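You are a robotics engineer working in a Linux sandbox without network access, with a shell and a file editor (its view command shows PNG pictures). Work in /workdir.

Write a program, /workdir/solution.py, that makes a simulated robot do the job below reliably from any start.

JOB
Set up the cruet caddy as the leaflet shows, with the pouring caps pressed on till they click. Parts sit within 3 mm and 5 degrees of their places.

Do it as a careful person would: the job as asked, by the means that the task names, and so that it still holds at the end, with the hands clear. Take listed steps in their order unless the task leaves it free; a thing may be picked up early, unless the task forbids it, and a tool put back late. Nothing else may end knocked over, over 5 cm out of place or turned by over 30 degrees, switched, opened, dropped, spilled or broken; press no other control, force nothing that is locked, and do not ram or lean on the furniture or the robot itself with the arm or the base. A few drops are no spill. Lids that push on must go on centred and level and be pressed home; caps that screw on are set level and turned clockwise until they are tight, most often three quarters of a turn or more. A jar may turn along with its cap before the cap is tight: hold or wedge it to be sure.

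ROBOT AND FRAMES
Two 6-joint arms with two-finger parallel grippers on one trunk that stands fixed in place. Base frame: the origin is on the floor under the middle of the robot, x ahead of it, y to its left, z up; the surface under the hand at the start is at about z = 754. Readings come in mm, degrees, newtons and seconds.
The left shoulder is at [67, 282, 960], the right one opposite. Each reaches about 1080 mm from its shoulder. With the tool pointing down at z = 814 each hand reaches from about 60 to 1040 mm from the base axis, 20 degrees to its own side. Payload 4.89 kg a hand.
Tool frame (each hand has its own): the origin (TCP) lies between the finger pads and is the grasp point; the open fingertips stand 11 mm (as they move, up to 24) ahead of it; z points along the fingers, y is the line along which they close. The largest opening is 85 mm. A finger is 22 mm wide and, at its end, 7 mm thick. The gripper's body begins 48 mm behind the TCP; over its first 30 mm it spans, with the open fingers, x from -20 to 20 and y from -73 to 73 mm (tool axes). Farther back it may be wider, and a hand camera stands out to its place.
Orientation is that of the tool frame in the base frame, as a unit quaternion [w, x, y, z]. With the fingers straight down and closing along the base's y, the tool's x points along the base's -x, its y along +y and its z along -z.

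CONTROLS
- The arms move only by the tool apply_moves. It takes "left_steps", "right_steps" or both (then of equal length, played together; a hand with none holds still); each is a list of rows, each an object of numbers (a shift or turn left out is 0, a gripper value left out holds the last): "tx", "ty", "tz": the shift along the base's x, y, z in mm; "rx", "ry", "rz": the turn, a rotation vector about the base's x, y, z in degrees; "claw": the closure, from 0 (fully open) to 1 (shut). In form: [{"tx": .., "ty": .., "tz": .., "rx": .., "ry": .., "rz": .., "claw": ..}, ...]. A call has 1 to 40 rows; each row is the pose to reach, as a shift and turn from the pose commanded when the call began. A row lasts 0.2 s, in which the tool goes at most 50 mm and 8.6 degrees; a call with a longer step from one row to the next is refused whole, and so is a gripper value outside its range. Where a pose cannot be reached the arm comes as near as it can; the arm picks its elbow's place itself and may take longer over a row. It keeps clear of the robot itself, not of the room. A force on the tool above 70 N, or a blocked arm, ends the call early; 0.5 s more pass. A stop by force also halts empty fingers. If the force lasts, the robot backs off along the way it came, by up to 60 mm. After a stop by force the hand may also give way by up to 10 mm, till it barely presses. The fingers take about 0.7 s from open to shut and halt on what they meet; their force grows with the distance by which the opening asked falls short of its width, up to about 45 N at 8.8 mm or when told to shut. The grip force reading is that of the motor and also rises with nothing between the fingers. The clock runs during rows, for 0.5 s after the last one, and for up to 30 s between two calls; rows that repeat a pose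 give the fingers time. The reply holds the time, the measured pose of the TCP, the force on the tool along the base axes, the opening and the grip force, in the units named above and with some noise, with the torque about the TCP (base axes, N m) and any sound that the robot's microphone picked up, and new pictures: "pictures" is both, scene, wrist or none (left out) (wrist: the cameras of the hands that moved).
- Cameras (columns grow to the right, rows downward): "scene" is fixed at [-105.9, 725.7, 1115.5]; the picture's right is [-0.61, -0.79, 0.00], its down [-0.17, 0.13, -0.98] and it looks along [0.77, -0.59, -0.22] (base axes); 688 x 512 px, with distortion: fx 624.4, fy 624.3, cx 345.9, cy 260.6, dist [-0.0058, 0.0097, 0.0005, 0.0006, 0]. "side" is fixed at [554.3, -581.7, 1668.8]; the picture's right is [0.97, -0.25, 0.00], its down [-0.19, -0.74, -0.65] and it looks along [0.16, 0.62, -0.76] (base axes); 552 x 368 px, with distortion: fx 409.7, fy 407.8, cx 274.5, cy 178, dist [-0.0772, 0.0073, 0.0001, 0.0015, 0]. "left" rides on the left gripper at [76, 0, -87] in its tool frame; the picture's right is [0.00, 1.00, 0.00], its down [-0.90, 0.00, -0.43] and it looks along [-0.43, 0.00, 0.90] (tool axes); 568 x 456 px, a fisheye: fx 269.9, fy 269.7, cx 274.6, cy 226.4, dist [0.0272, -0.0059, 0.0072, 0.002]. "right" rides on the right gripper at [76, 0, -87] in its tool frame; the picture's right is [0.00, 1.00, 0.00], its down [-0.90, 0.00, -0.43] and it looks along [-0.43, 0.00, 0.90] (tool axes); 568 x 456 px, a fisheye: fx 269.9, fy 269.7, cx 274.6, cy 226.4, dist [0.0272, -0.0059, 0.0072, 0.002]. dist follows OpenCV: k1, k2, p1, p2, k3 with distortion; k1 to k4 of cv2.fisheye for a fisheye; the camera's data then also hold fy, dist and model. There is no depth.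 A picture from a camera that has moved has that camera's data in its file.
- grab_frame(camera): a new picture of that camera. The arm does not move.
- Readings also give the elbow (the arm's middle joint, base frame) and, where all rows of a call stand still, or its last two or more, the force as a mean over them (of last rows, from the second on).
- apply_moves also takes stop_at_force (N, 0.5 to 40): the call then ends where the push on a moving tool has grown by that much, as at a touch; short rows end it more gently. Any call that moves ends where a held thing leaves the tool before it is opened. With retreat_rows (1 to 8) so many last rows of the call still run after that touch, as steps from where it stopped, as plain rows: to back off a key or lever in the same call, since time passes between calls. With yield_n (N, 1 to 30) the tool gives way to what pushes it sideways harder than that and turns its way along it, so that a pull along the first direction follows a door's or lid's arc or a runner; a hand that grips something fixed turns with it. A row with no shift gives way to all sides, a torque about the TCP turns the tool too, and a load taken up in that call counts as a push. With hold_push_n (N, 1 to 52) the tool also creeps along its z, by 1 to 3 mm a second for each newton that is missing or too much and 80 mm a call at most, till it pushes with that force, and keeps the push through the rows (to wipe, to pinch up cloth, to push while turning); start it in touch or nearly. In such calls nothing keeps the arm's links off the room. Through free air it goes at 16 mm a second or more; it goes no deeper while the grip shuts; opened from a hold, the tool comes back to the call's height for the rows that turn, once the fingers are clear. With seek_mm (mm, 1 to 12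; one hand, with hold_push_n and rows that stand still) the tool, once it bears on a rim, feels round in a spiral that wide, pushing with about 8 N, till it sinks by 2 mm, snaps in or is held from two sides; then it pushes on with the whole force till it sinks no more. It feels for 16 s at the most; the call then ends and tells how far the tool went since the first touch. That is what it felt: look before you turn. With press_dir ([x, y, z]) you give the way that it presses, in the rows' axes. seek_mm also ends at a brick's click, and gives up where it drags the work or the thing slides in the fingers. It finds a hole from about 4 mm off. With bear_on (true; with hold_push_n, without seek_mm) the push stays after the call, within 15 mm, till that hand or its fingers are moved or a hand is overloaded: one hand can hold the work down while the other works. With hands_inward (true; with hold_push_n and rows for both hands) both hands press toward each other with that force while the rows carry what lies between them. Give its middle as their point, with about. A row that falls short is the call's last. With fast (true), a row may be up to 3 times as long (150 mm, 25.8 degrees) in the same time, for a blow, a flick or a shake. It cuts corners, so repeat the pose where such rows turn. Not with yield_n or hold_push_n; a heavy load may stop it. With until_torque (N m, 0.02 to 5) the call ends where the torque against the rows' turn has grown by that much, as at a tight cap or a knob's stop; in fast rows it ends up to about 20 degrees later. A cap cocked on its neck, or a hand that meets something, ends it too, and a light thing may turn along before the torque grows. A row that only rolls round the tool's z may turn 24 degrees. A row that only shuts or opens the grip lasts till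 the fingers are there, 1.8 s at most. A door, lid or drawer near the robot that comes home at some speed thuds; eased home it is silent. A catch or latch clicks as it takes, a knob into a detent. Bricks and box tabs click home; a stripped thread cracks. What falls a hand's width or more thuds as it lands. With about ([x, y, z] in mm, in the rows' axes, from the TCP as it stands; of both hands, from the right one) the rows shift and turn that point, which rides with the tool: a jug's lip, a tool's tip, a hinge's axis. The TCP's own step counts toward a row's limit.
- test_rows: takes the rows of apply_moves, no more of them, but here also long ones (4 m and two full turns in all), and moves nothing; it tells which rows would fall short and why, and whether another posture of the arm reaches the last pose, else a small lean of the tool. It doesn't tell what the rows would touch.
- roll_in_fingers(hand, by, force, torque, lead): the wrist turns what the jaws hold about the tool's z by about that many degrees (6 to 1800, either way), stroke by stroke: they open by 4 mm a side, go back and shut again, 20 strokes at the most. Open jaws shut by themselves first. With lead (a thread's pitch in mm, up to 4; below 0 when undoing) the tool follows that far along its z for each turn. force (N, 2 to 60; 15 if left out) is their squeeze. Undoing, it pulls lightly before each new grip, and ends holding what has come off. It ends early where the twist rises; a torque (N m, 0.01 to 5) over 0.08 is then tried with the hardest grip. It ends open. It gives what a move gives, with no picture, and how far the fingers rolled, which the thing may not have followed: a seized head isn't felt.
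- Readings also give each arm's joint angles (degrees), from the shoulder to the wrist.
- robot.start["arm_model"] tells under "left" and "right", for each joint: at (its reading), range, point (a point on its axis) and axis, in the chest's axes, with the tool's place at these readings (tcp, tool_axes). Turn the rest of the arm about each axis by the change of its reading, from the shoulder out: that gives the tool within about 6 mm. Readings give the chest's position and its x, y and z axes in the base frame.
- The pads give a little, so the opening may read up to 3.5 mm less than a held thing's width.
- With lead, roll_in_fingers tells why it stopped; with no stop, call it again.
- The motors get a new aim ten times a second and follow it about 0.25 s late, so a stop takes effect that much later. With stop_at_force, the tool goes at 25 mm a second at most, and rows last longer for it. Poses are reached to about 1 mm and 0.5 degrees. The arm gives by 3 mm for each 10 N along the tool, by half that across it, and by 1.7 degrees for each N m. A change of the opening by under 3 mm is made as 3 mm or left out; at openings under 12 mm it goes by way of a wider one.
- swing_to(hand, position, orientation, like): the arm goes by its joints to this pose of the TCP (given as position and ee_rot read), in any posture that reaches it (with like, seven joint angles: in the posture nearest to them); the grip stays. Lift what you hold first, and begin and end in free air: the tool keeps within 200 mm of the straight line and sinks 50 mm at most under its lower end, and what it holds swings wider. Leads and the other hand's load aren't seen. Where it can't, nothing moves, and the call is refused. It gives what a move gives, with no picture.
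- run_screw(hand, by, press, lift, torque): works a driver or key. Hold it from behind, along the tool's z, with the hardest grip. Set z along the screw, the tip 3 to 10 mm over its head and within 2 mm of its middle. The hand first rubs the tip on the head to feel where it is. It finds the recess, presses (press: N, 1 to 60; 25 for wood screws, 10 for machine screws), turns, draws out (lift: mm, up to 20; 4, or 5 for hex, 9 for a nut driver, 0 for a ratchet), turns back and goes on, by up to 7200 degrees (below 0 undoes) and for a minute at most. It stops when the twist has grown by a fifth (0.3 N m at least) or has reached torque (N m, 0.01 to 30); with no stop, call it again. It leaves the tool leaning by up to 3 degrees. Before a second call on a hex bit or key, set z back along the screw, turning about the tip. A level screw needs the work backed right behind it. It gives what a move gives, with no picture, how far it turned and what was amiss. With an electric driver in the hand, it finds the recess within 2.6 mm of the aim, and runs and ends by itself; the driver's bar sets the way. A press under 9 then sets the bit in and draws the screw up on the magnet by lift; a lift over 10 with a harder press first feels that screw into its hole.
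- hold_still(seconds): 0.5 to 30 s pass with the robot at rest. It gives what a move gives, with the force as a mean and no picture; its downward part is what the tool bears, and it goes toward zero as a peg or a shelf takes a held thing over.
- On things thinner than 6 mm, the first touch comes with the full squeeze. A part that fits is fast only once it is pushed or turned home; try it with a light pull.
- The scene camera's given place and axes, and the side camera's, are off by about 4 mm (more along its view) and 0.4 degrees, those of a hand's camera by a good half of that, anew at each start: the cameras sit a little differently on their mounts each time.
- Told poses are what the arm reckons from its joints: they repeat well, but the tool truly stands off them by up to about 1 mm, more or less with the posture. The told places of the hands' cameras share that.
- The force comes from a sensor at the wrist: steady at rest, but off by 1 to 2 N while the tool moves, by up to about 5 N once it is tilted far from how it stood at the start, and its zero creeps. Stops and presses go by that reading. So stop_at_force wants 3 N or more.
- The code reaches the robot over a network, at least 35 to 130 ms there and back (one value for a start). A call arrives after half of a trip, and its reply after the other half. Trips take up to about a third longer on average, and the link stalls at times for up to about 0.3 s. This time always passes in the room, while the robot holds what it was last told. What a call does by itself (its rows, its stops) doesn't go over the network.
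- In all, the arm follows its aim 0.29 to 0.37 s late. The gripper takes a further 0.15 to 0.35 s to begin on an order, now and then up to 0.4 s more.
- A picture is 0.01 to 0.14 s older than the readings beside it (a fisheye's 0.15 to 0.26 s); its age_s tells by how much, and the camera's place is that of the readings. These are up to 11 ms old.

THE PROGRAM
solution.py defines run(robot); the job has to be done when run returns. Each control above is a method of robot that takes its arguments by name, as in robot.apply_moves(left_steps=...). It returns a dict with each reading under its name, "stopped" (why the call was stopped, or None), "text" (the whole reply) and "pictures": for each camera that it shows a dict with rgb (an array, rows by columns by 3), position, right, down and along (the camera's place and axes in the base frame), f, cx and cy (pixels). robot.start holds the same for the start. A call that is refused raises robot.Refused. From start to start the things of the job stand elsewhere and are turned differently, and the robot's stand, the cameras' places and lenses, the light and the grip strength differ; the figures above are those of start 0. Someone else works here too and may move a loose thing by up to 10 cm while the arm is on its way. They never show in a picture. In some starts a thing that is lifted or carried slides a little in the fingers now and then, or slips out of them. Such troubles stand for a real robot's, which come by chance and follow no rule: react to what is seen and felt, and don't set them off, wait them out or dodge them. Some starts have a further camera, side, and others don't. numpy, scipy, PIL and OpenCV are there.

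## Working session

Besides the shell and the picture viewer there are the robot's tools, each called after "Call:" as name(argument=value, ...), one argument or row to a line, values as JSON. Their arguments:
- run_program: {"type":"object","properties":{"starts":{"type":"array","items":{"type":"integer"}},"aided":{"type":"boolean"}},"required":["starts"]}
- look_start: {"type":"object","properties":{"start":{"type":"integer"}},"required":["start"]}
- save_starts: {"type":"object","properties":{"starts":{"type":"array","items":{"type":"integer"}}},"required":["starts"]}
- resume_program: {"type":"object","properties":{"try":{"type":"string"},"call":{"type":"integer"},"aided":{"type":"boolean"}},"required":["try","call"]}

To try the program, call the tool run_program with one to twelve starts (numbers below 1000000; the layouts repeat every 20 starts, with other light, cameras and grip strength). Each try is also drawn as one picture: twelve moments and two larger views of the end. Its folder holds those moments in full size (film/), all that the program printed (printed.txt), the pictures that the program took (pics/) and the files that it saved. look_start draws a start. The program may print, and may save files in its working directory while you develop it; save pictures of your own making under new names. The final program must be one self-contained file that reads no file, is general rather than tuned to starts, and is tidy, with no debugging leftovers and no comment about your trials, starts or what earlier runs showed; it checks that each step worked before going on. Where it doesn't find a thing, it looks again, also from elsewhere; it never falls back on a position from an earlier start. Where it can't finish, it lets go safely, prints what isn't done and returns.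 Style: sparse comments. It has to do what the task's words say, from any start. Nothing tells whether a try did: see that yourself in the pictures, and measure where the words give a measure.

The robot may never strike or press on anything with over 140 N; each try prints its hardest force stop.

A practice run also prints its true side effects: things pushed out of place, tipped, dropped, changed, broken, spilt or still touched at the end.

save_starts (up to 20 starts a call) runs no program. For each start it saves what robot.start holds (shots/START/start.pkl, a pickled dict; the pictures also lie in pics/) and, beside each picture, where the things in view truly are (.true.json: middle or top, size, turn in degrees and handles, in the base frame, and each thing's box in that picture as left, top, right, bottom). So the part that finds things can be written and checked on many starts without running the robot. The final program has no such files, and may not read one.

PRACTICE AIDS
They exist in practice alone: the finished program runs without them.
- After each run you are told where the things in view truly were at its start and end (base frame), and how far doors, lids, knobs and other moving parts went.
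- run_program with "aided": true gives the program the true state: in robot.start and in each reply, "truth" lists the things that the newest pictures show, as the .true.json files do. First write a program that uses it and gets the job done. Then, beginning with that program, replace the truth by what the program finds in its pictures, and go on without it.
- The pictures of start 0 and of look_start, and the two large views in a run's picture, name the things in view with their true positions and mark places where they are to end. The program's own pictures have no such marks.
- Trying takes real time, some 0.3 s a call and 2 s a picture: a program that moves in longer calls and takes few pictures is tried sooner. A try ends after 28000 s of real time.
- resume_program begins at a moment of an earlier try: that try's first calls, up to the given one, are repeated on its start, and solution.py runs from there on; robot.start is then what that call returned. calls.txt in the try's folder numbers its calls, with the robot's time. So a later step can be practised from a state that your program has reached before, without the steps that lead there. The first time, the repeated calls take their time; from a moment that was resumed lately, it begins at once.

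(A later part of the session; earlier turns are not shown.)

```bash
cd /workdir && sed -n 1,420p src/p4_job.py
```

```text
# ---------------------------------------------------------------- the leaflet's parts and their grasps

Part = collections.namedtuple("Part", "shape colour host place mouth play")
Pinch = collections.namedtuple("Pinch", "point across width depth squeeze cost", defaults=[10.0, 0.0])
Grasp = collections.namedtuple("Grasp", "tool width squeeze cost headroom")
Plan = collections.namedtuple("Plan", "cost arm grasp start goal")
X, Y, Z = (1, 0, 0), (0, 1, 0), (0, 0, 1)

# In the leaflet's order. A place is in the host's frame; the mouth is the height over it at which
# the part enters, and the play is the room that it has there.
PARTS = {
    "long divider": Part(LONG_DIVIDER, "wood", "caddy", frame(0, -9.5, FLOOR), 38, 0.9),
    "short divider": Part(SHORT_DIVIDER, "wood", "caddy", frame(-14, -9.5, FLOOR, rz=90), 38, 0.9),
    "number sign": Part(SIGN, "wood", "caddy", frame(0, 70, FLOOR), 38, 0.9),
    "vinegar cruet": Part(CRUET, "white", "caddy", frame(-48, -43.5, FLOOR), 52, 3),
    "soy cruet": Part(CRUET, "black", "caddy", frame(-48, 24.5, FLOOR), 52, 3),
    "blue cap": Part(CAP, "blue", "vinegar cruet", frame(z=90), 10, 1.3),
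    "red cap": Part(CAP, "red", "soy cruet", frame(z=90), 10, 1.3),
    "chilli pot": Part(POT, "green", "caddy", frame(34, -43.5, FLOOR), 52, 3),
    "wipes carton": Part(CARTON, "orange", "caddy", frame(34, 24.5, FLOOR), 52, 3),
    "pot lid": Part(LID, "green", "chilli pot", frame(z=53), 7, 1.1),
}
PLATES = (LONG_DIVIDER, SHORT_DIVIDER, SIGN)
GENTLE = 2.0
PINCHES = {
    LONG_DIVIDER: [Pinch((3, 0, 35), Y, 6, 17)],
    SHORT_DIVIDER: [Pinch((18, 0, 35), Y, 6, 17)],
    SIGN: [Pinch((0, 0, 120), Y, 8, 21)],
    CRUET: [Pinch((0, 0, 60), Y, 49, 6)],
    CAP: [Pinch((0, 0, 10), Y, 34, 7.5)],
    POT: [Pinch((0, 24.3, 50), Y, 4, 9), Pinch((37.3, 0, 50), X, 4, 9), Pinch((0, 0, 57), X, 78, 3, cost=40)],
    CARTON: [Pinch((0, 0, 69), X, 80, 6, GENTLE), Pinch((0, 0, 60), Y, 50, 10, GENTLE)],
    LID: [Pinch((0, 0, 22), tuple(frame(rz=yaw)[:3, 0]), 21, 7) for yaw in range(0, 180, 30)],
}


def symmetries(shape):
    step = 15 if shape.round else 360 if shape is LONG_DIVIDER else 180
    return [frame(rz=yaw) for yaw in range(0, 360, step)]


@functools.lru_cache(None)
def grasps(shape):
    """The ways to hold a shape: the tool's pose in its frame, and how far back the fingers are clear of it."""
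    found = []
    for pinch, swing, flip in itertools.product(PINCHES[shape], range(0, 360, 15), (1, -1)):
        across = flip * np.array(pinch.across, float)
        along = frame(0, 0, 0, *(across * swing))[:3, :3] @ (np.array(X) if across[2] else -UP)
        corner = 11 * min(abs(np.sin(np.radians(swing))), abs(np.cos(np.radians(swing))))
        tool = np.eye(4)
        tool[:3] = np.c_[np.cross(across, along), across, along,
                         pinch.point + along * (pinch.depth - corner - fingertip(pinch.width))]
        skin = apply(inv(tool), shape.skin)
        headroom = fingertip(pinch.width) - skin[np.abs(skin[:, 0]) < 25, 2].min() + 12
        grasp = Grasp(tool, pinch.width, pinch.squeeze, pinch.cost, headroom)
        if shape.distance(apply(tool, hand_shape(round(loose(grasp))).skin)).min() > 2:
            found.append(grasp)
    return found


def nearest_twin(shape, goal, pose):
    """Of the poses in which the shape looks as at the goal, the one turned least from this pose."""
    yaw = yaw_of(inv(goal) @ pose)
    step = 360 / len(symmetries(shape))
    return goal @ frame(rz=yaw if shape.round else step * round(yaw / step))


def is_at(thing, goal, beside, turned):
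    goal = nearest_twin(thing.shape, goal, thing.pose)
    off = thing.centre - thing.at(goal).centre
    return norm(off[:2]) < beside and abs(off[2]) < 4 and norm(turn_of(inv(goal) @ thing.pose)) < turned


# ---------------------------------------------------------------- the job

WORK_AREA = ((330, 1150), (-620, 620))
SURVEY = {"left": [(480, 140, -25, 0), (740, 150, -15, 8), (740, 420, -10, 5), (500, 420, 15, 0)],
          "right": [(480, -100, 25, 0), (780, -90, 20, 8), (800, -340, 0, 8), (480, -370, -15, 0)]}
SURVEY_HEIGHT = 335
ANY_HEIGHT = (20, 20, 20, 0.02, 0.02, 20)
CLOSE_UP = (20, 20, 1, 0.02, 0.02, 20)
SEATED = (5, 5, 0.02, 0.01, 0.01, 5)
FREE = (10, 10, 10, 5, 5, 10)
SURE, POSSIBLE = 0.55, 0.3
SPIRAL = np.array(sorted(itertools.product(range(-2, 3), repeat=2), key=lambda step: np.hypot(*step))[:21], float)
TRIES = 8


class Job:
    def __init__(self, robot):
        self.arms = [Arm(robot, "right"), Arm(robot, "left")]
        self.table = 754.0  # as the task gives it, until the cameras have measured it
        self.things = {name: Thing(name, part.shape, part.colour) for name, part in PARTS.items()}
        self.lost = set(PARTS)
        self.just_found = set()
        self.pressed = set()

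    # -------- what stands where

    def others(self, *names):
        away = {*names, *self.lost, *(arm.held.name for arm in self.arms if arm.held)}
        return [thing for name, thing in self.things.items() if name not in away]

    def goal(self, name):
        return self.things[PARTS[name].host].pose @ PARTS[name].place

    def seated(self, name, beside=9.0, turned=12.0):
        known = name not in self.lost and self.things[PARTS[name].host].pose is not None
        return known and is_at(self.things[name], self.goal(name), beside, turned)

    def done(self, name):
        return self.seated(name, 2.0, 3.0) and (name in self.pressed or PARTS[name].shape is not CAP)

    def riders(self, host):
        return [thing.name for thing in self.others()
                if thing.name in PARTS and PARTS[thing.name].host == host and self.seated(thing.name)]

    def note(self, thing):
        """Keeps a thing's new pose, and moves what it bears along."""
        for rider in map(self.things.get, self.riders(thing.name)):
            self.note(rider.at(thing.pose @ inv(self.things[thing.name].pose) @ rider.pose))
        self.things[thing.name] = thing
        self.lost.discard(thing.name)

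    def lose(self, name):
        self.lost.add(name)
        return Trouble(f"the {name} is not where it was")

    def room(self, points, things, enough=25.0):
        return min(clearance(points, things, enough), points[:, 2].min() - self.table + 6)

    # -------- moving about

    def other(self, arm):
        return self.arms[arm is self.arms[0]]

    def park(self, arm):
        parking = frame(400, 500 * arm.side, self.table + SURVEY_HEIGHT) @ DOWN
        if norm(arm.pose[:3, 3] - parking[:3, 3]) > 30:
            self.travel(arm, parking)

    def sweep(self, arm, tool, opening):
        return np.vstack([arm.body(tool, opening)] + [thing.skin for thing in arm.load(tool)])

    def travel(self, arm, end):
        """Up, across and down, over all that stands on the table."""
        start, things = arm.pose, self.others()
        step, opening = (30, arm.opening) if arm.held else (44, OPEN)
        lowest = [self.sweep(arm, pose, opening)[:, 2].min() - self.table for pose in (start, end)]
        ways = []
        for height in range(135, 340, 25):
            up, over = (arm.within_reach(raised(pose, max(0, height - low))) for pose, low in zip((start, end), lowest))
            across = arm.line(up, over, step)
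            ways.append((min(self.room(self.sweep(arm, pose, opening), things) for pose in across), up, across))
            if ways[-1][0] >= 24:
                break
        _, up, across = max(ways, key=lambda way: way[0])
        if norm(across[-1][:3, 3] - end[:3, 3]) > 1:
            across += arm.line(across[-1], end, step)
        if norm(up[:3, 3] - start[:3, 3]) > 1:
            arm.go(up, step)
        arm.follow(across, None if arm.held else OPEN)

    def viewpoint(self, arm, target, yaw, lean, distance):
        """A clear pose from which the hand's camera looks at the target."""
        bearing = np.degrees(np.arctan2(*(target - arm.shoulder)[1::-1]))
        tool = frame(*target, rz=bearing + yaw) @ frame(ry=-lean) @ DOWN
        for distance in range(distance, 520, 20):
            pose = arm.within_reach(tool @ frame(0.2 * distance - 76, 0, 87 - 0.98 * distance))
            if self.room(self.sweep(arm, pose, OPEN), self.others()) >= 20:
                break
        return pose

    def look_at(self, arm, target, sides):
        """Pictures of the target from sides given as (yaw, lean, distance)."""
        self.park(self.other(arm))
        views = []
        for side in sides[::1 if arm.posture(arm.pose)[2] < 0 else -1]:
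            self.travel(arm, self.viewpoint(arm, target, *side))
            views.append(arm.look())
        return views

    def survey(self, aside=0):
        views = []
        for arm in self.arms:
            self.park(self.other(arm))
            for x, y, yaw, lean in SURVEY[arm.name]:
                spot = frame(x - 40 * aside, y + 45 * aside * arm.side, self.table + SURVEY_HEIGHT,
                             rz=yaw + 35 * aside * arm.side)
                self.travel(arm, arm.within_reach(spot @ frame(ry=-lean) @ DOWN))
                views.append(arm.look())
        return views

    # -------- finding

    def get_to_know_the_table(self):
        for arm in self.arms:
            arm.lift(self.table + SURVEY_HEIGHT - arm.pose[2, 3], 30)
        views, caddy = [], Thing("caddy", CADDY, "wood")
        for aside in (0, 1, -1):
            views += self.survey(aside)
            for arm in self.arms:
                calibrate(arm.camera, views)
            score, found = search(caddy, [frame(z=self.table)], views, WORK_AREA, [], ANY_HEIGHT)
            LOG('caddy', score, found and found.pose)
            if score > 0.7:
                break
        if score < POSSIBLE:
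            raise Trouble("the caddy is nowhere to be seen")
        self.table = found.pose[2, 3]
        self.things["caddy"] = caddy = found
        _, leaflet = search(Thing("leaflet", LEAFLET, "white"), [raised(LEAFLET_LEAN, self.table)], views,
                            WORK_AREA, [caddy], CLOSE_UP)
        if leaflet:
            self.note(leaflet)
            self.note(Thing("easel", EASEL, pose=leaflet.pose @ inv(LEAFLET_LEAN)))
        heights = []
        for arm in self.arms[::-1]:
            close = self.look_at(arm, caddy.centre, [(-80, 0, 270), (0, 30, 310), (80, 0, 270)])
            caddy, = calibrate(arm.camera, views + close, [caddy])
            heights.append(caddy.pose[2, 3])
            LOG('calib', arm.name, arm.camera.fix, arm.camera.zoom, caddy.pose, likeness(caddy, close))
        self.table = np.mean(heights)
        self.note(caddy)
        for name in sorted(PARTS, key=lambda name: -PARTS[name].shape.radius):
            self.spot(name, views, WORK_AREA, POSSIBLE)
        self.just_found.clear()

    def spot(self, name, views, area, enough):
        """Looks for the thing standing in the area; tells whether it is there."""
        thing, others = self.things[name], self.others(name, *self.riders(name))
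        if thing.shape in PLATES:
            others = [other for other in others if not other.name.startswith("rest")]
        score, found = search(thing, [frame(z=self.table + REST_FLOOR * (thing.shape in PLATES))], views, area, others)
        LOG('spot', name, score, found and found.pose)
        if name in PARTS and thing.pose is not None and PARTS[name].host not in self.lost:
            in_place = fit(thing.at(self.goal(name)), views, self.others(name), SEATED)
            LOG('in place', likeness(in_place, views, self.others(name)))
            score, found = max((score, found), (likeness(in_place, views, self.others(name)), in_place), key=lambda it: it[0])
        if score < enough:
            return False
        self.note(found)
        self.just_found.add(name)
        if thing.shape in PLATES and not self.seated(name):
            self.note(Thing(f"rest of the {name}", rest_shape(thing.shape), pose=found.pose))
        return True

    def find(self, name):
        """Looks round where the thing was last, then all over the table."""
        if self.things[name].pose is not None:
            x, y, _ = self.things[name].centre
            sides = [(-75, 15, 330), (0, 25, 340), (75, 15, 330)]
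            views = self.look_at(self.arms[int(y > 0)], np.array([x, y, self.table]), sides)
            if self.spot(name, views, ((x - 150, x + 150), (y - 150, y + 150)), SURE):
                return
        for aside, enough in ((0, SURE), (1, 0.4)):
            if self.spot(name, self.survey(aside), WORK_AREA, enough):
                return
        raise Trouble(f"the {name} is nowhere to be seen")

    def track(self, thing, views, slack, enough=SURE):
        """Keeps and returns the thing as the views show it, unless the last one fails to bear it out."""
        others = self.others(thing.name)
        seen = fit(thing, views, others, slack)
        score = likeness(seen, views[-1:], others)
        LOG('track', thing.name, inv(thing.pose) @ seen.pose, score)
        if score < (POSSIBLE if thing.name in self.just_found else enough):
            raise self.lose(thing.name)
        self.note(seen.at(nearest_twin(thing.shape, seen.pose, self.things[thing.name].pose)))
        return seen

    def track_caddy(self, views):
        caddy = self.things["caddy"]
        self.track(caddy.at(frame(*caddy.pose[:2, 3], self.table, rz=yaw_of(caddy.pose))), views, CLOSE_UP, 0.62)

    def inspect(self, arm, names):
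        """Measures from above how the parts sit; a cap or lid also shows where the part under it is."""
        target = np.mean([self.things[name].centre for name in names], axis=0)
        views = self.look_at(arm, np.r_[target[:2], self.table + 60], [(-90, 0, 200), (90, 0, 200)])
        self.track_caddy(views)
        for name in names:
            part = PARTS[name]
            thing = self.track(self.things[name], views, SEATED, POSSIBLE)
            LOG('sits', name, inv(self.things['caddy'].pose) @ thing.pose, inv(nearest_twin(thing.shape, self.goal(name), thing.pose)) @ thing.pose)
            if part.host != "caddy" and self.seated(name):
                host = self.things[part.host]
                self.things[part.host] = host.at(nearest_twin(host.shape, thing.pose @ inv(part.place), host.pose))

    # -------- planning

    def hold_cost(self, arm, thing, grasp, opening, rise):
        tool = thing.pose @ grasp.tool
        lean = angle(tool[:3, 2], -UP)
        if lean > 50 or not all(map(arm.reaches, (tool, raised(tool, rise), tool @ frame(z=-grasp.headroom)))):
            return np.inf
        body, others = arm.body(tool, opening), self.others(thing.name)
        room = min(self.room(body - back * tool[:3, 2], others, 12) for back in (0, 20, 45))
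        if room < -1 or body[:, 2].min() < self.table - 0.5:
            return np.inf
        elbow_room = self.room(body[body[:, 2] > body[:, 2].min() + 15], others)
        span, _, roll = arm.posture(tool)
        eye = apply(tool, np.array([76.0, 0, -87 - grasp.headroom]))
        blind = np.mean(np.any([other.hides(thing.skin[::9] + rise * UP / 2, eye) for other in others], 0))
        return (sum(weight / max(gap, 1) + 20 * max(1 - gap, 0) for weight, gap in ((20, room), (40, elbow_room)))
                + lean / 3 + 10 * ramp(span, 720, FULL_SPAN) + 5 * ramp(abs(roll), 130, 166) + abs(roll) / 90
                + 15 * blind + grasp.cost)

    def best_twin(self, arm, thing, grasp, opening, rise):
        """The cost and the pose that suit the grasp best, of all in which the thing looks the same."""
        poses = [thing.pose @ twin for twin in symmetries(thing.shape)]
        costs = [self.hold_cost(arm, thing.at(pose), grasp, opening, rise) for pose in poses]
        return min(costs), poses[np.argmin(costs)]

    def plan(self, thing, goal, mouth, lean=5):
        """The best arm and grasp to bring the thing to the goal; its cost is infinite if there are none."""
        plans = [Plan(np.inf, None, None, None, None)]
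        for arm, grasp in itertools.product(self.arms, grasps(thing.shape)):
            if angle((goal @ grasp.tool)[:3, 2], -UP) < lean:
                taking, start = self.best_twin(arm, thing, grasp, wide(grasp), 35)
                if taking < np.inf:
                    putting, end = self.best_twin(arm, thing.at(goal), grasp, loose(grasp), mouth + 45)
                    plans.append(Plan(taking + putting, arm, grasp, start, end))
        return min(plans, key=lambda plan: plan.cost)

    def free_spots(self, name):
        """Bare places on the table, those that both arms reach first."""
        spots = sorted(itertools.product(range(440, 830, 40), range(-440, 450, 40)),
                       key=lambda spot: np.hypot((spot[0] - 560) / 2, spot[1]))
        for room in (110, 80, 60):
            for x, y in spots:
                if clearance(np.array([[x, y, self.table + z] for z in (5, 50)]), self.others(name), room) >= room:
                    yield frame(x, y, self.table)

    def relay(self, thing, goal, mouth):
        """The plan to a place on the table from which the thing can be taken anew, with the cost of both legs."""
        plans = [Plan(np.inf, None, None, None, None)]
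        for spot in itertools.islice(self.free_spots(thing.name), 0, 30, 3):
            for yaw in [0] if thing.shape.round else range(0, 180, 30):
                onward = self.plan(thing.at(spot @ frame(rz=yaw)), goal, mouth)
                if onward.cost < np.inf:
                    first = self.plan(thing, spot @ frame(rz=yaw), 0, lean=50)
                    plans.append(first._replace(cost=first.cost + onward.cost))
            if min(plan.cost for plan in plans) < np.inf:
                break
        return min(plans, key=lambda plan: plan.cost)

    # -------- handling

    def pick(self, name, plan):
        arm, grasp, thing, views = plan.arm, plan.grasp, self.things[name].at(plan.start), []
        ready = grasp.tool @ frame(z=-grasp.headroom)
        self.park(self.other(arm))
        self.travel(arm, arm.within_reach(thing.pose @ ready @ frame(z=-60)))
        for opening in (OPEN, wide(grasp)):
            views.append(arm.look())
            thing = self.track(thing, views, SEATED if self.seated(name) else CLOSE_UP, 0.5)
            arm.follow(arm.line(arm.pose, thing.pose @ ready, 30), opening)
        self.just_found.discard(name)
        start, arm.grasp = arm.pose, grasp
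        if arm.feel(start[:3, 2], [(grasp.headroom, 5)]):
            arm.go(start)
            raise self.lose(name)
        holds, view = arm.pinch(grasp), arm.look()
        LOG('grip', arm.opening, arm.reply[arm.name + '_gripper_force'])
        # The jaws centre the thing and turn it flat; the rest stays as it was seen.
        off = inv(view.tool) @ thing.pose @ grasp.tool
        arm.held = thing.at(frame(off[0, 3], 0, off[2, 3], ry=turn_of(off)[1]) @ inv(grasp.tool))
        load, = arm.load(view.tool)
        LOG('held', likeness(load, [view], self.others()))
        if not holds or likeness(load, [view], self.others()) < 0.2:
            arm.release()
            raise self.lose(name)
        arm.sighted = as_sighted(load, view, self.others())

    def follow_slide(self, arm, load, tool, view, slack, least):
        """Looks how far the load has sunk and swung in the jaws, and keeps that if it is at least so much."""
        others = self.others()
        if view.camera is not arm.camera:
            others.append(Thing("holder", hand_shape(round(arm.opening), 2.5), pose=tool))
        pivot = frame(*apply(tool, (fingertip(arm.opening) - 10) * UP), rz=np.degrees(np.arctan2(-tool[0, 1], tool[1, 1])))
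        fits = {sunk: fit(load.at(raised(load.pose, -sunk)), [view], others, slack, COARSE[1:], pivot)
                for sunk in range(-3, int(arm.grasp.headroom) - 9, 3)}
        scores = {sunk: likeness(seen, [view], others) - 0.05 * bool(sunk) for sunk, seen in fits.items()}
        seen = fits[max(scores, key=scores.get)]
        motion = inv(pivot) @ seen.pose @ inv(load.pose) @ pivot
        LOG('load', motion, scores[0], max(scores.values()))
        if max(scores.values()) > POSSIBLE and np.hypot(motion[2, 3], 3 * turn_of(motion)[1]) > least:
            if arm.held.shape is not CAP:
                seen = fit(seen, [view], others, (*slack[:4], 1, slack[5]), FINE, pivot)
            motion = inv(pivot) @ seen.pose @ inv(load.pose) @ pivot
            LOG('SLID', motion)
            arm.held = arm.held.at(inv(tool) @ pivot @ frame(z=motion[2, 3], ry=turn_of(motion)[1]) @ inv(pivot) @ load.pose)

    def watch_load(self, arm):
        view = arm.look()
        arm.check_load()
        if arm.held.shape not in PLATES:
            load = Thing(arm.held.name, arm.sighted, arm.held.colour, view.tool @ arm.held.pose)
            swing = 0.01 if arm.held.shape in (CAP, LID) else 0.3
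            self.follow_slide(arm, load, view.tool, view, (0.03, 0.03, 6, 0.01, swing, 0.01), 1.7)
        return view

    def watch_from_aside(self, arm):
        """A plate stands edge on to its own hand's camera, so the other hand looks how it hangs."""
        helper, tool = self.other(arm), arm.pose
        load, = arm.load(tool)
        busy = cKDTree(self.sweep(arm, tool, arm.opening))
        poses = [self.viewpoint(helper, load.centre, -helper.side * yaw, 45, 340) for yaw in range(0, 91, 15)]
        poses = [pose for pose in poses if helper.reaches(pose) and busy.query(helper.body(pose, OPEN))[0].min() > 70]
        LOG('aside', len(poses))
        if poses:
            self.travel(helper, max(poses, key=lambda pose: min(0.6, abs(unit(pose[:3, 3] - load.centre) @ tool[:3, 1]))))
            self.follow_slide(arm, load, tool, helper.look(), (0.5, 0.2, 6, 0.01, 3, 0.01), 3.5)
            self.park(helper)

    def set_down(self, arm, goal, mouth, play):
        """Lowers the load to the goal, tapping round for the opening where it lands on an edge."""
        deepest, shifts = np.inf, []
```

```bash
cd /workdir && sed -n 421,900p src/p4_job.py
```

```text
        while True:
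            height = (arm.pose @ arm.held.pose - goal)[2, 3]
            arm.feel(-UP, [(11, 0.8), (height - 5, 2), (height + 7, 1)], 4)
            height = (arm.pose @ arm.held.pose - goal)[2, 3]
            LOG('lowered', height, (inv(goal) @ arm.pose @ arm.held.pose))
            arm.check_load()
            if height < (min(0.4 * mouth, 9) or 9):
                return True
            if height < deepest - 5:
                deepest, shifts = height, list(play * np.diff(SPIRAL, axis=0))
            if not shifts:
                return False
            clear = raised(arm.pose, 3)
            arm.follow([clear, clear, moved(clear, goal[:3, :2] @ shifts.pop(0))])

    def let_go(self, arm, goal):
        thing = arm.held.at(goal)
        arm.release()
        self.note(thing)

    def put_aside(self, arm, goal):
        """Stands the load on the table or, if it is a plate, in its rest."""
        self.travel(arm, raised(goal, 60) @ inv(arm.held.pose))
        self.watch_load(arm)
        if arm.held.shape in PLATES:
            self.watch_from_aside(arm)
        arm.go(raised(goal, 20) @ inv(arm.held.pose), 15)
        self.set_down(arm, goal, 0, 1)
        self.let_go(arm, goal)

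    def hover(self, arm, name, height):
        """Carries the load over its place, following the caddy if that was moved; returns the place in the host."""
        part = PARTS[name]
        for _ in range(3):
            cost, goal = self.best_twin(arm, arm.held.at(self.goal(name)), arm.grasp, loose(arm.grasp), height)
            if cost == np.inf:
                break
            place = inv(self.things[part.host].pose) @ goal
            self.park(self.other(arm))
            self.travel(arm, raised(goal, height) @ inv(arm.held.pose))
            view = self.watch_load(arm)
            try:
                self.track_caddy([view])
                return place
            except Trouble:
                self.find("caddy")
        raise Trouble(f"the {name} cannot be brought over its place")

    def put_in(self, arm, name, place, mouth):
        part = PARTS[name]
        for _ in range(2):
            if part.shape in PLATES:
                self.watch_from_aside(arm)
            goal = self.things[part.host].pose @ place
            arm.go(raised(goal, mouth + 5) @ inv(arm.held.pose), 15)
            view = self.watch_load(arm)
            self.track_caddy([view])
            goal = self.things[part.host].pose @ place
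            arm.go(raised(goal, mouth + 4) @ inv(view.tool @ arm.held.pose) @ arm.pose, 15)
            if self.set_down(arm, goal, mouth, part.play):
                return self.let_go(arm, goal)
            arm.lift(40)
        raise Trouble(f"the {name} does not go in")

    def press(self, arm, name):
        """Presses on the cap with a fingertip each side of its spout until it clicks."""
        arm.grip(14)
        if not arm.feel(-UP, [(arm.grasp.headroom - 5, 2)], 5):
            raise self.lose(name)
        for _ in range(12):
            if arm.clicked or arm.force[2] > 50:
                self.pressed.add(name)
                break
            arm.drive([raised(arm.pose, -3)] * 3)
            LOG('press', arm.pose[2, 3] - self.table, arm.force, arm.clicked)
        arm.drive([raised(arm.pose, up) for up in range(4, 50, 4)])

    def advance(self, name):
        """Brings a part one move nearer to sitting in its place."""
        part = PARTS[name]
        for missing in ("caddy", name):
            if missing in self.lost:
                self.find(missing)
        if self.done(name):
            return
        thing, goal = self.things[name], self.goal(name)
        mouth = 0 if self.seated(name) else part.mouth
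        plan = self.plan(thing, goal, mouth)
        LOG('==', name, plan.cost, plan.arm and plan.arm.name, mouth)
        if plan.cost == np.inf:
            plan = self.relay(thing, goal, mouth)
            LOG('relay', plan.cost, plan.arm and plan.arm.name, plan.goal, plan.grasp and plan.grasp.tool)
            if plan.cost == np.inf:
                self.lost.add(name)
                raise Trouble(f"no hand can take the {name} where it is")
            self.pick(name, plan)
            plan.arm.lift(30)
            return self.put_aside(plan.arm, plan.goal)
        arm, place = plan.arm, inv(self.things[part.host].pose) @ nearest_twin(part.shape, goal, plan.start)
        self.pick(name, plan)
        arm.lift(30 if mouth else 4)
        if mouth:
            place = self.hover(arm, name, mouth + 45)
        arm.clicked = False
        self.put_in(arm, name, place, mouth)
        if part.shape is CAP:
            self.press(arm, name)
        self.inspect(arm, self.riders(name) or [name])
        self.just_found.clear()

    def free_the_hands(self):
        for arm in self.arms:
            if arm.held and not arm.holds:
                self.things[arm.held.name], = arm.load(arm.pose)
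                self.lost.add(arm.held.name)
                arm.held = None
            if arm.held:
                rest = self.things.get(f"rest of the {arm.held.name}")
                spots = [rest.pose] if rest else itertools.islice(self.free_spots(arm.held.name), 0, 40, 4)
                twins = [self.best_twin(arm, arm.held.at(spot), arm.grasp, loose(arm.grasp), 50) for spot in spots]
                self.park(self.other(arm))
                self.put_aside(arm, min(twins, key=lambda twin: twin[0])[1])

    def work(self):
        self.get_to_know_the_table()
        tries, checked = collections.Counter(), False
        while True:
            name = next((name for name in PARTS if not self.done(name)), None)
            tries[name] += 1
            if tries[name] > TRIES or checked and not name:
                return
            try:
                if name:
                    checked = False
                    self.advance(name)
                else:
                    if "caddy" in self.lost:
                        self.find("caddy")
                    self.inspect(self.arms[int(self.things["caddy"].centre[1] > 0)], [name for name in PARTS if not self.riders(name)])
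                    checked = True
            except Trouble as trouble:
                print(f"Trying again: {trouble}")
                LOG('TROUBLE', trouble)
                self.free_the_hands()


def run(robot):
    job = Job(robot)
    try:
        job.work()
    except Trouble as trouble:
        print(f"Stopped: {trouble}")
    for arm in job.arms:
        job.park(arm)
    undone = [name for name in PARTS if not job.done(name)]
    print(f"Not done: {', '.join(undone)}" if undone else "The caddy is set up.")
```

```bash
cd /workdir && cat t_lib.py fin.py an.py rp.py; ls runs | tail -30; ls runs/011_start62
```

```text
import sys,pickle,time
exec(open('src/p1_geom.py').read()+open('src/p2_vision.py').read())
np.set_printoptions(precision=2,suppress=True,linewidth=170)
cv2.setNumThreads(1)
def tool(r,h):
    w,x,y,z=r[h+'_ee_rot'];return frame(*r[h+'_position'],*Rotation.from_quat([x,y,z,w]).as_rotvec(degrees=True))
yaw=lambda T:np.degrees(np.arctan2(T[1,0],T[0,0]))
def load(n):
    T,log=pickle.load(open(f'data/survey{n}.pkl','rb'));cams={'left':Camera(),'right':Camera()};V=[]
    for name,h,p,r in log:
        p['rgb']=cv2.imdecode(p['rgb'],1);v=View(cams[h],p,tool(r,h),85);v.kind=name;v.h=h;V.append(v)
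    return T,cams,V
SH={'cruet caddy':(CADDY,'wood'),'leaflet':(LEAFLET,'white'),'number sign':(SIGN,'wood'),'long divider':(LONG_DIVIDER,'wood'),'short divider':(SHORT_DIVIDER,'wood'),'wipes carton':(CARTON,'orange'),'vinegar cruet':(CRUET,'white'),'soy cruet':(CRUET,'black'),'chilli pot':(POT,'green'),'chilli pot lid':(LID,'green'),'pouring cap':(CAP,'red')}
def true_thing(t):
    sh,c=SH[t['name']];P=frame(*t['centre'][:2],t['foot_top_z'][0],rz=t['yaw'])
    if sh is LEAFLET: P=P@frame(y=-96.5)@LEAFLET_LEAN
    return Thing(t['name'],sh,c,P)
def colmap(v):
    px=np.dstack(np.meshgrid(np.arange(568),np.arange(456)));o=np.zeros((456,568,3))
    for c,k in dict(wood=(0,130,130),orange=(0,100,255),red=(60,0,255),blue=(255,0,0),green=(0,255,0),white=(200,200,200),black=(90,0,90)).items(): o+=v.has_colour(c,px)[...,None]*k
    return np.clip(o,0,255).astype(np.uint8)
def overlay(v,things,k=1,others=()):
    im=cv2.resize((255*(v.lens['rgb'][...,::-1]/255.)**.75).astype(np.uint8),None,fx=k,fy=k,interpolation=cv2.INTER_CUBIC)
    for t in things:
        e=visible_edges(t,v,[o for o in list(things)+list(others) if o is not t])
        for u in (v.project(apply(t.pose,e[0]))+.5)*k-.5: cv2.circle(im,(int(u[0]*8),int(u[1]*8)),6,(0,0,255),-1,cv2.LINE_AA,3)
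    return im
class Run:
    def __init__(s,d):
        import rp
        d='runs/'+d if not d.startswith('runs') else d
        s.S,c,s.table=rp.replay(d);s.start,s.rec=pickle.load(open(d+'/rec.pkl','rb'));s.cams={};s.d=d
        for h in c:
            s.cams[h]=Camera();s.cams[h].fix,s.cams[h].zoom,s.cams[h].mounts=c[h]
    def view(s,i):
        r=s.rec[i-1][2];(h,p),=r['pictures'].items()
        v=View(s.cams[h],dict(p,rgb=cv2.imdecode(p['rgb'],1)),tool(r,h),r[h+'_grip_width']);v.h=h;return v
    def things(s,i): return {n:Thing(n,globals()[sh],c,P) for n,sh,c,P in s.S[i][0] if sh}
    def held(s,i,v):
        x=s.S[i][1][v.h]
        return x and Thing(x[0],globals()[x[1]],x[2],v.tool@x[3])
    def truth(s,i,name): return [t for t in s.rec[i-1][2].get('truth') or [] if t['name']==name]
def crop(v,things,centre,k=4,w=400,others=()):
    im=overlay(v,things,k,others);u=((v.project(centre)+.5)*k).astype(int)
    im=cv2.copyMakeBorder(im,w,w,w,w,0);return im[u[1]+w//2:u[1]+w//2+w,u[0]+w//2:u[0]+w//2+w]
"""Final errors in the caddy frame from the last truth of aided runs, and the notable log lines."""
import sys,pickle,re,numpy as np
G={'long divider':(0,-9.5,34,0,360),'short divider':(-14,-9.5,34,90,180),'number sign':(0,70,78,0,180),'vinegar cruet':(-48,-43.5,58,0,0),'soy cruet':(-48,24.5,58,0,0),'chilli pot':(34,-43.5,38,0,180),'wipes carton':(34,24.5,45.5,0,180),'chilli pot lid':(34,-43.5,75.5,0,180)}
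for d in sys.argv[1:]:
    s,rec=pickle.load(open(d+'/rec.pkl','rb'));T={}
    for n,k,r in rec:
        if r.get('pictures'):
            for t in r.get('truth') or []: T[t['name']]=t
    o=[]
    if T:
        c=T['cruet caddy'];a=np.radians(c['yaw']);R=np.array([[np.cos(a),np.sin(a)],[-np.sin(a),np.cos(a)]])
        for n,g in G.items():
            t=T[n];e=R@np.subtract(t['centre'],c['centre'])[:2]-g[:2];z=t['centre'][2]-c['centre'][2]+23-g[2]
            y=(t['yaw']-c['yaw']-g[3]+g[4]/2)%g[4]-g[4]/2 if g[4] else 0
            o.append('%.1f'%np.hypot(*e)+(' z%.0f'%z if abs(z)>1.2 else '')+(' yaw%.0f'%y if abs(y)>1.5 else '')+(' tilt%d'%t['tilt'] if t['tilt']>1 else ''))
    L=open(d+'/log.txt').read().split('\n');seq=[]
    for l in L:
        w=l.split()[1:]
        if not w: continue
        if w[0]=='==': seq.append(' '+w[1][:3])
        elif w[0]=='lowered': seq.append('.')
        elif w[0]=='SLID': seq.append('s')
        elif w[0]=='relay': seq.append('R')
        elif w[0] in('TROUBLE','Traceback'): seq.append('{'+l[:70]+'}')
    print(d[5:],'|'.join(o),L[-2],'\n   ',''.join(seq))
import sys,pickle,glob,re
import numpy as np
from scipy.spatial.transform import Rotation
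np.set_printoptions(precision=1,suppress=True,linewidth=170)
def tool(r,h):
    w,x,y,z=r[h+'_ee_rot'];T=np.eye(4);T[:3,:3]=Rotation.from_quat([x,y,z,w]).as_matrix();T[:3,3]=r[h+'_position'];return T
for d in sys.argv[1:]:
    s,rec=pickle.load(open(d+'/rec.pkl','rb'))
    print('##',d)
    last={};held={}
    for i,(n,k,r) in enumerate(rec):
        st=r.get('stopped') or ''
        if st and 'changed by as much' not in st: print(' ',i+1,'STOP',st[11:75])
        if r.get('heard') and r['heard']!='snap': print(' ',i+1,'heard',r['heard'])
        caps=[t for t in r.get('truth') or [] if t['name']=='pouring cap']
        for t in r.get('truth') or []:
            c=np.array(t['centre']);nm=t['name']
            inh=None
            for h in('left','right'):
                l=(np.linalg.inv(tool(r,h))@np.r_[c,1])[:3]
                if r[h+'_gripper_force']>2 and np.linalg.norm(l[:2])<42 and abs(l[2])<95 and 'rest' not in nm and 'caddy' not in nm and (abs(l[1])<4 or nm=='chilli pot'): inh=l
            if inh is not None:
                if nm in held and i-held[nm][2]<8 and (np.linalg.norm(inh-held[nm][0])>1.7 or abs(t['tilt']-held[nm][1])>1) and last.get(nm) is not None and np.linalg.norm(c-last[nm])>2: print(' ',i+1,'slide',nm,inh-held[nm][0],'tilt',held[nm][1],t['tilt'])
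                held[nm]=(inh,t['tilt'],i)
            elif nm in last and nm!='pouring cap' and np.linalg.norm(c[:2]-last[nm][:2])>4: print(' ',i+1,'moved',nm,last[nm],c-last[nm],'yaw',last[nm+'y'],t['yaw'],'tilt',t['tilt'])
            last[nm]=c;last[nm+'y']=t['yaw']
"""Replays a recorded run with its own solution.py and keeps the program's beliefs at each picture."""
import sys,pickle,os,numpy as np,cv2
cv2.setNumThreads(1)
def replay(d):
    if os.path.exists(d+'/state.pkl'): return pickle.load(open(d+'/state.pkl','rb'))
    s,rec=pickle.load(open(d+'/rec.pkl','rb'));G={};exec(open(d+'/solution.py').read(),G)
    nm={id(v):k for k,v in G.items() if isinstance(v,G['Shape'])}
    pack=lambda t:(t.name,nm.get(id(t.shape)),t.colour,t.pose)
    S={}
    class R:
        start=s;Refused=KeyError;i=0
        def apply_moves(self,**k):
            r=dict(rec[R.i][2]);R.i+=1
            if r.get('pictures'):
                r['pictures']={h:dict(p,rgb=cv2.imdecode(p['rgb'],1)) for h,p in r['pictures'].items()}
                S[R.i]=([pack(t) for t in job.others()],{a.name:a.held and pack(a.held) for a in job.arms})
            return r
    job=G['Job'](R())
    try: job.work()
    except IndexError: pass
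    out=S,{a.name:(a.camera.fix,a.camera.zoom,a.camera.mounts) for a in job.arms},job.table
    pickle.dump(out,open(d+'/state.pkl','wb'));return out
if __name__=='__main__':
    for d in sys.argv[1:]: replay(d)
004_start26
004_start27
004_start28
004_start29
005_start3
006_start3
007_start41
007_start43
007_start44
007_start48
007_start49
007_start53
007_start54
007_start56
007_start58
007_start59
008_start49
009_start49
010_start48
010_start56
010_start60
010_start65
011_start62
011_start66
011_start67
011_start70
011_start71
011_start72
011_start75
011_start77
calls.txt
film
film.png
log.txt
pics
printed.txt
rec.pkl
solution.py
```

```bash
cd /workdir && grep -n "chilli pot\|pot lid\|TROUBLE" runs/011_start62/log.txt | head -50; python3 fin.py runs/011_start62 runs/011_start72 runs/011_start66 runs/011_start67 runs/011_start70 runs/011_start71
```

```text
10:[33] spot chilli pot 0.80 <848.42 -2.32 740.41 | 0.00 0.00 171.20>
11:[33] spot pot lid 0.89 <710.79 -348.33 739.83 | 0.00 0.00 43.18>
133:[238] == chilli pot 18.29 left 52
134:[241] track chilli pot <1.19 1.00 -2.26 | -0.00 -0.00 -1.16> 0.81
135:[243] track chilli pot <-0.04 0.10 0.23 | -0.00 0.00 0.01> 0.73
145:[263] track chilli pot <0.71 -1.10 -0.00 | -0.00 -0.00 -0.29> 0.81
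146:[263] sits chilli pot <34.71 -44.60 8.00 | -0.00 -0.00 -0.29> <0.71 -1.10 -0.00 | -0.00 -0.00 -0.29>
161:[289] == pot lid 7.90 right 7
162:[291] track pot lid <-0.73 -0.11 -1.44 | 0.00 0.00 -0.13> 0.81
163:[293] track pot lid <-0.11 -0.11 0.29 | 0.00 0.00 -0.19> 0.71
173:[312] track pot lid <-0.36 0.73 -0.00 | -0.00 -0.00 0.59> 0.78
174:[312] sits pot lid <35.07 -45.33 60.99 | 0.00 -0.00 -179.70> <-0.36 0.73 -0.00 | -0.00 -0.00 0.59>
175:[312] == chilli pot inf None 0
177:[312] TROUBLE no hand can take the chilli pot where it is
178:[319] spot chilli pot 0.49 <655.26 93.69 739.90 | 0.00 0.00 176.64>
180:[319] == chilli pot inf None 0
182:[319] TROUBLE no hand can take the chilli pot where it is
183:[325] spot chilli pot 0.46 <652.06 94.09 739.65 | -0.00 0.00 177.25>
185:[325] == chilli pot inf None 0
187:[325] TROUBLE no hand can take the chilli pot where it is
188:[331] spot chilli pot 0.48 <655.37 93.75 739.90 | 0.00 0.00 176.54>
190:[331] == chilli pot inf None 0
192:[331] TROUBLE no hand can take the chilli pot where it is
193:[337] spot chilli pot 0.49 <652.08 94.18 739.94 | 0.00 0.00 177.28>
195:[337] == chilli pot inf None 0
197:[337] TROUBLE no hand can take the chilli pot where it is
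198:[343] spot chilli pot 0.47 <655.63 93.77 739.76 | 0.00 0.00 177.02>
200:[343] == chilli pot inf None 0
202:[343] TROUBLE no hand can take the chilli pot where it is
203:[349] spot chilli pot 0.48 <652.01 94.26 739.94 | -0.00 0.00 177.13>
205:[349] == chilli pot inf None 0
207:[349] TROUBLE no hand can take the chilli pot where it is
011_start62 0.7|0.5|0.3|0.2|2.1|2.2|0.7|2.2 [350] cpu 95.10 
     lon. sho. num. vin. soy. blu. redR. red. chi. wip. pot. chiR{[312] TROUBLE no hand can take the chilli pot where it is} chiR{[319] TROUBLE no hand can take the chilli pot where it is} chiR{[325] TROUBLE no hand can take the chilli pot where it is} chiR{[331] TROUBLE no hand can take the chilli pot where it is} chiR{[337] TROUBLE no hand can take the chilli pot where it is} chiR{[343] TROUBLE no hand can take the chilli pot where it is} chiR{[349] TROUBLE no hand can take the chilli pot where it is}
011_start72 0.3|0.3|0.4|0.5|0.4|2.9|0.2|4.3 [356] cpu 86.27 
     lon. sho. num. vin. soy. blu. red. chi. wipR. wip. pot. chiR{[317] TROUBLE no hand can take the chilli pot where it is} chiR{[325] TROUBLE no hand can take the chilli pot where it is} chiR{[331] TROUBLE no hand can take the chilli pot where it is} chiR{[337] TROUBLE no hand can take the chilli pot where it is} chiR{[343] TROUBLE no hand can take the chilli pot where it is} chiR{[349] TROUBLE no hand can take the chilli pot where it is} chiR{[355] TROUBLE no hand can take the chilli pot where it is}
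011_start66 0.7|0.9|0.7|1.2|0.3|1.7|1.4|2.7 [330] cpu 29.84 
     lons.. sho. num..... vinR. vin. soy. blu. red. chi. wip. pot.
011_start67 0.4|0.9|0.1|1.8|1.4|1.6|1.1|1.6 [344] cpu 34.33 
     lon... sho. num. vin. soy. blu. red. chi. wipR. wip. potR. pot.
011_start70 0.6|0.4|1.4|0.5|0.8|0.8|0.6|0.8 [334] cpu 30.44 
     lon. sho. num. vin. soy. blu. red{[196] TROUBLE the red cap is not where it was} red. chi. wipR. wip. pot.
011_start71 0.6|0.5|0.3|0.8|1.9|1.1|1.3|1.8 [303] cpu 26.07 
     lon. sho. num. vin. soy. blu. red. chi. wip. pot.
```

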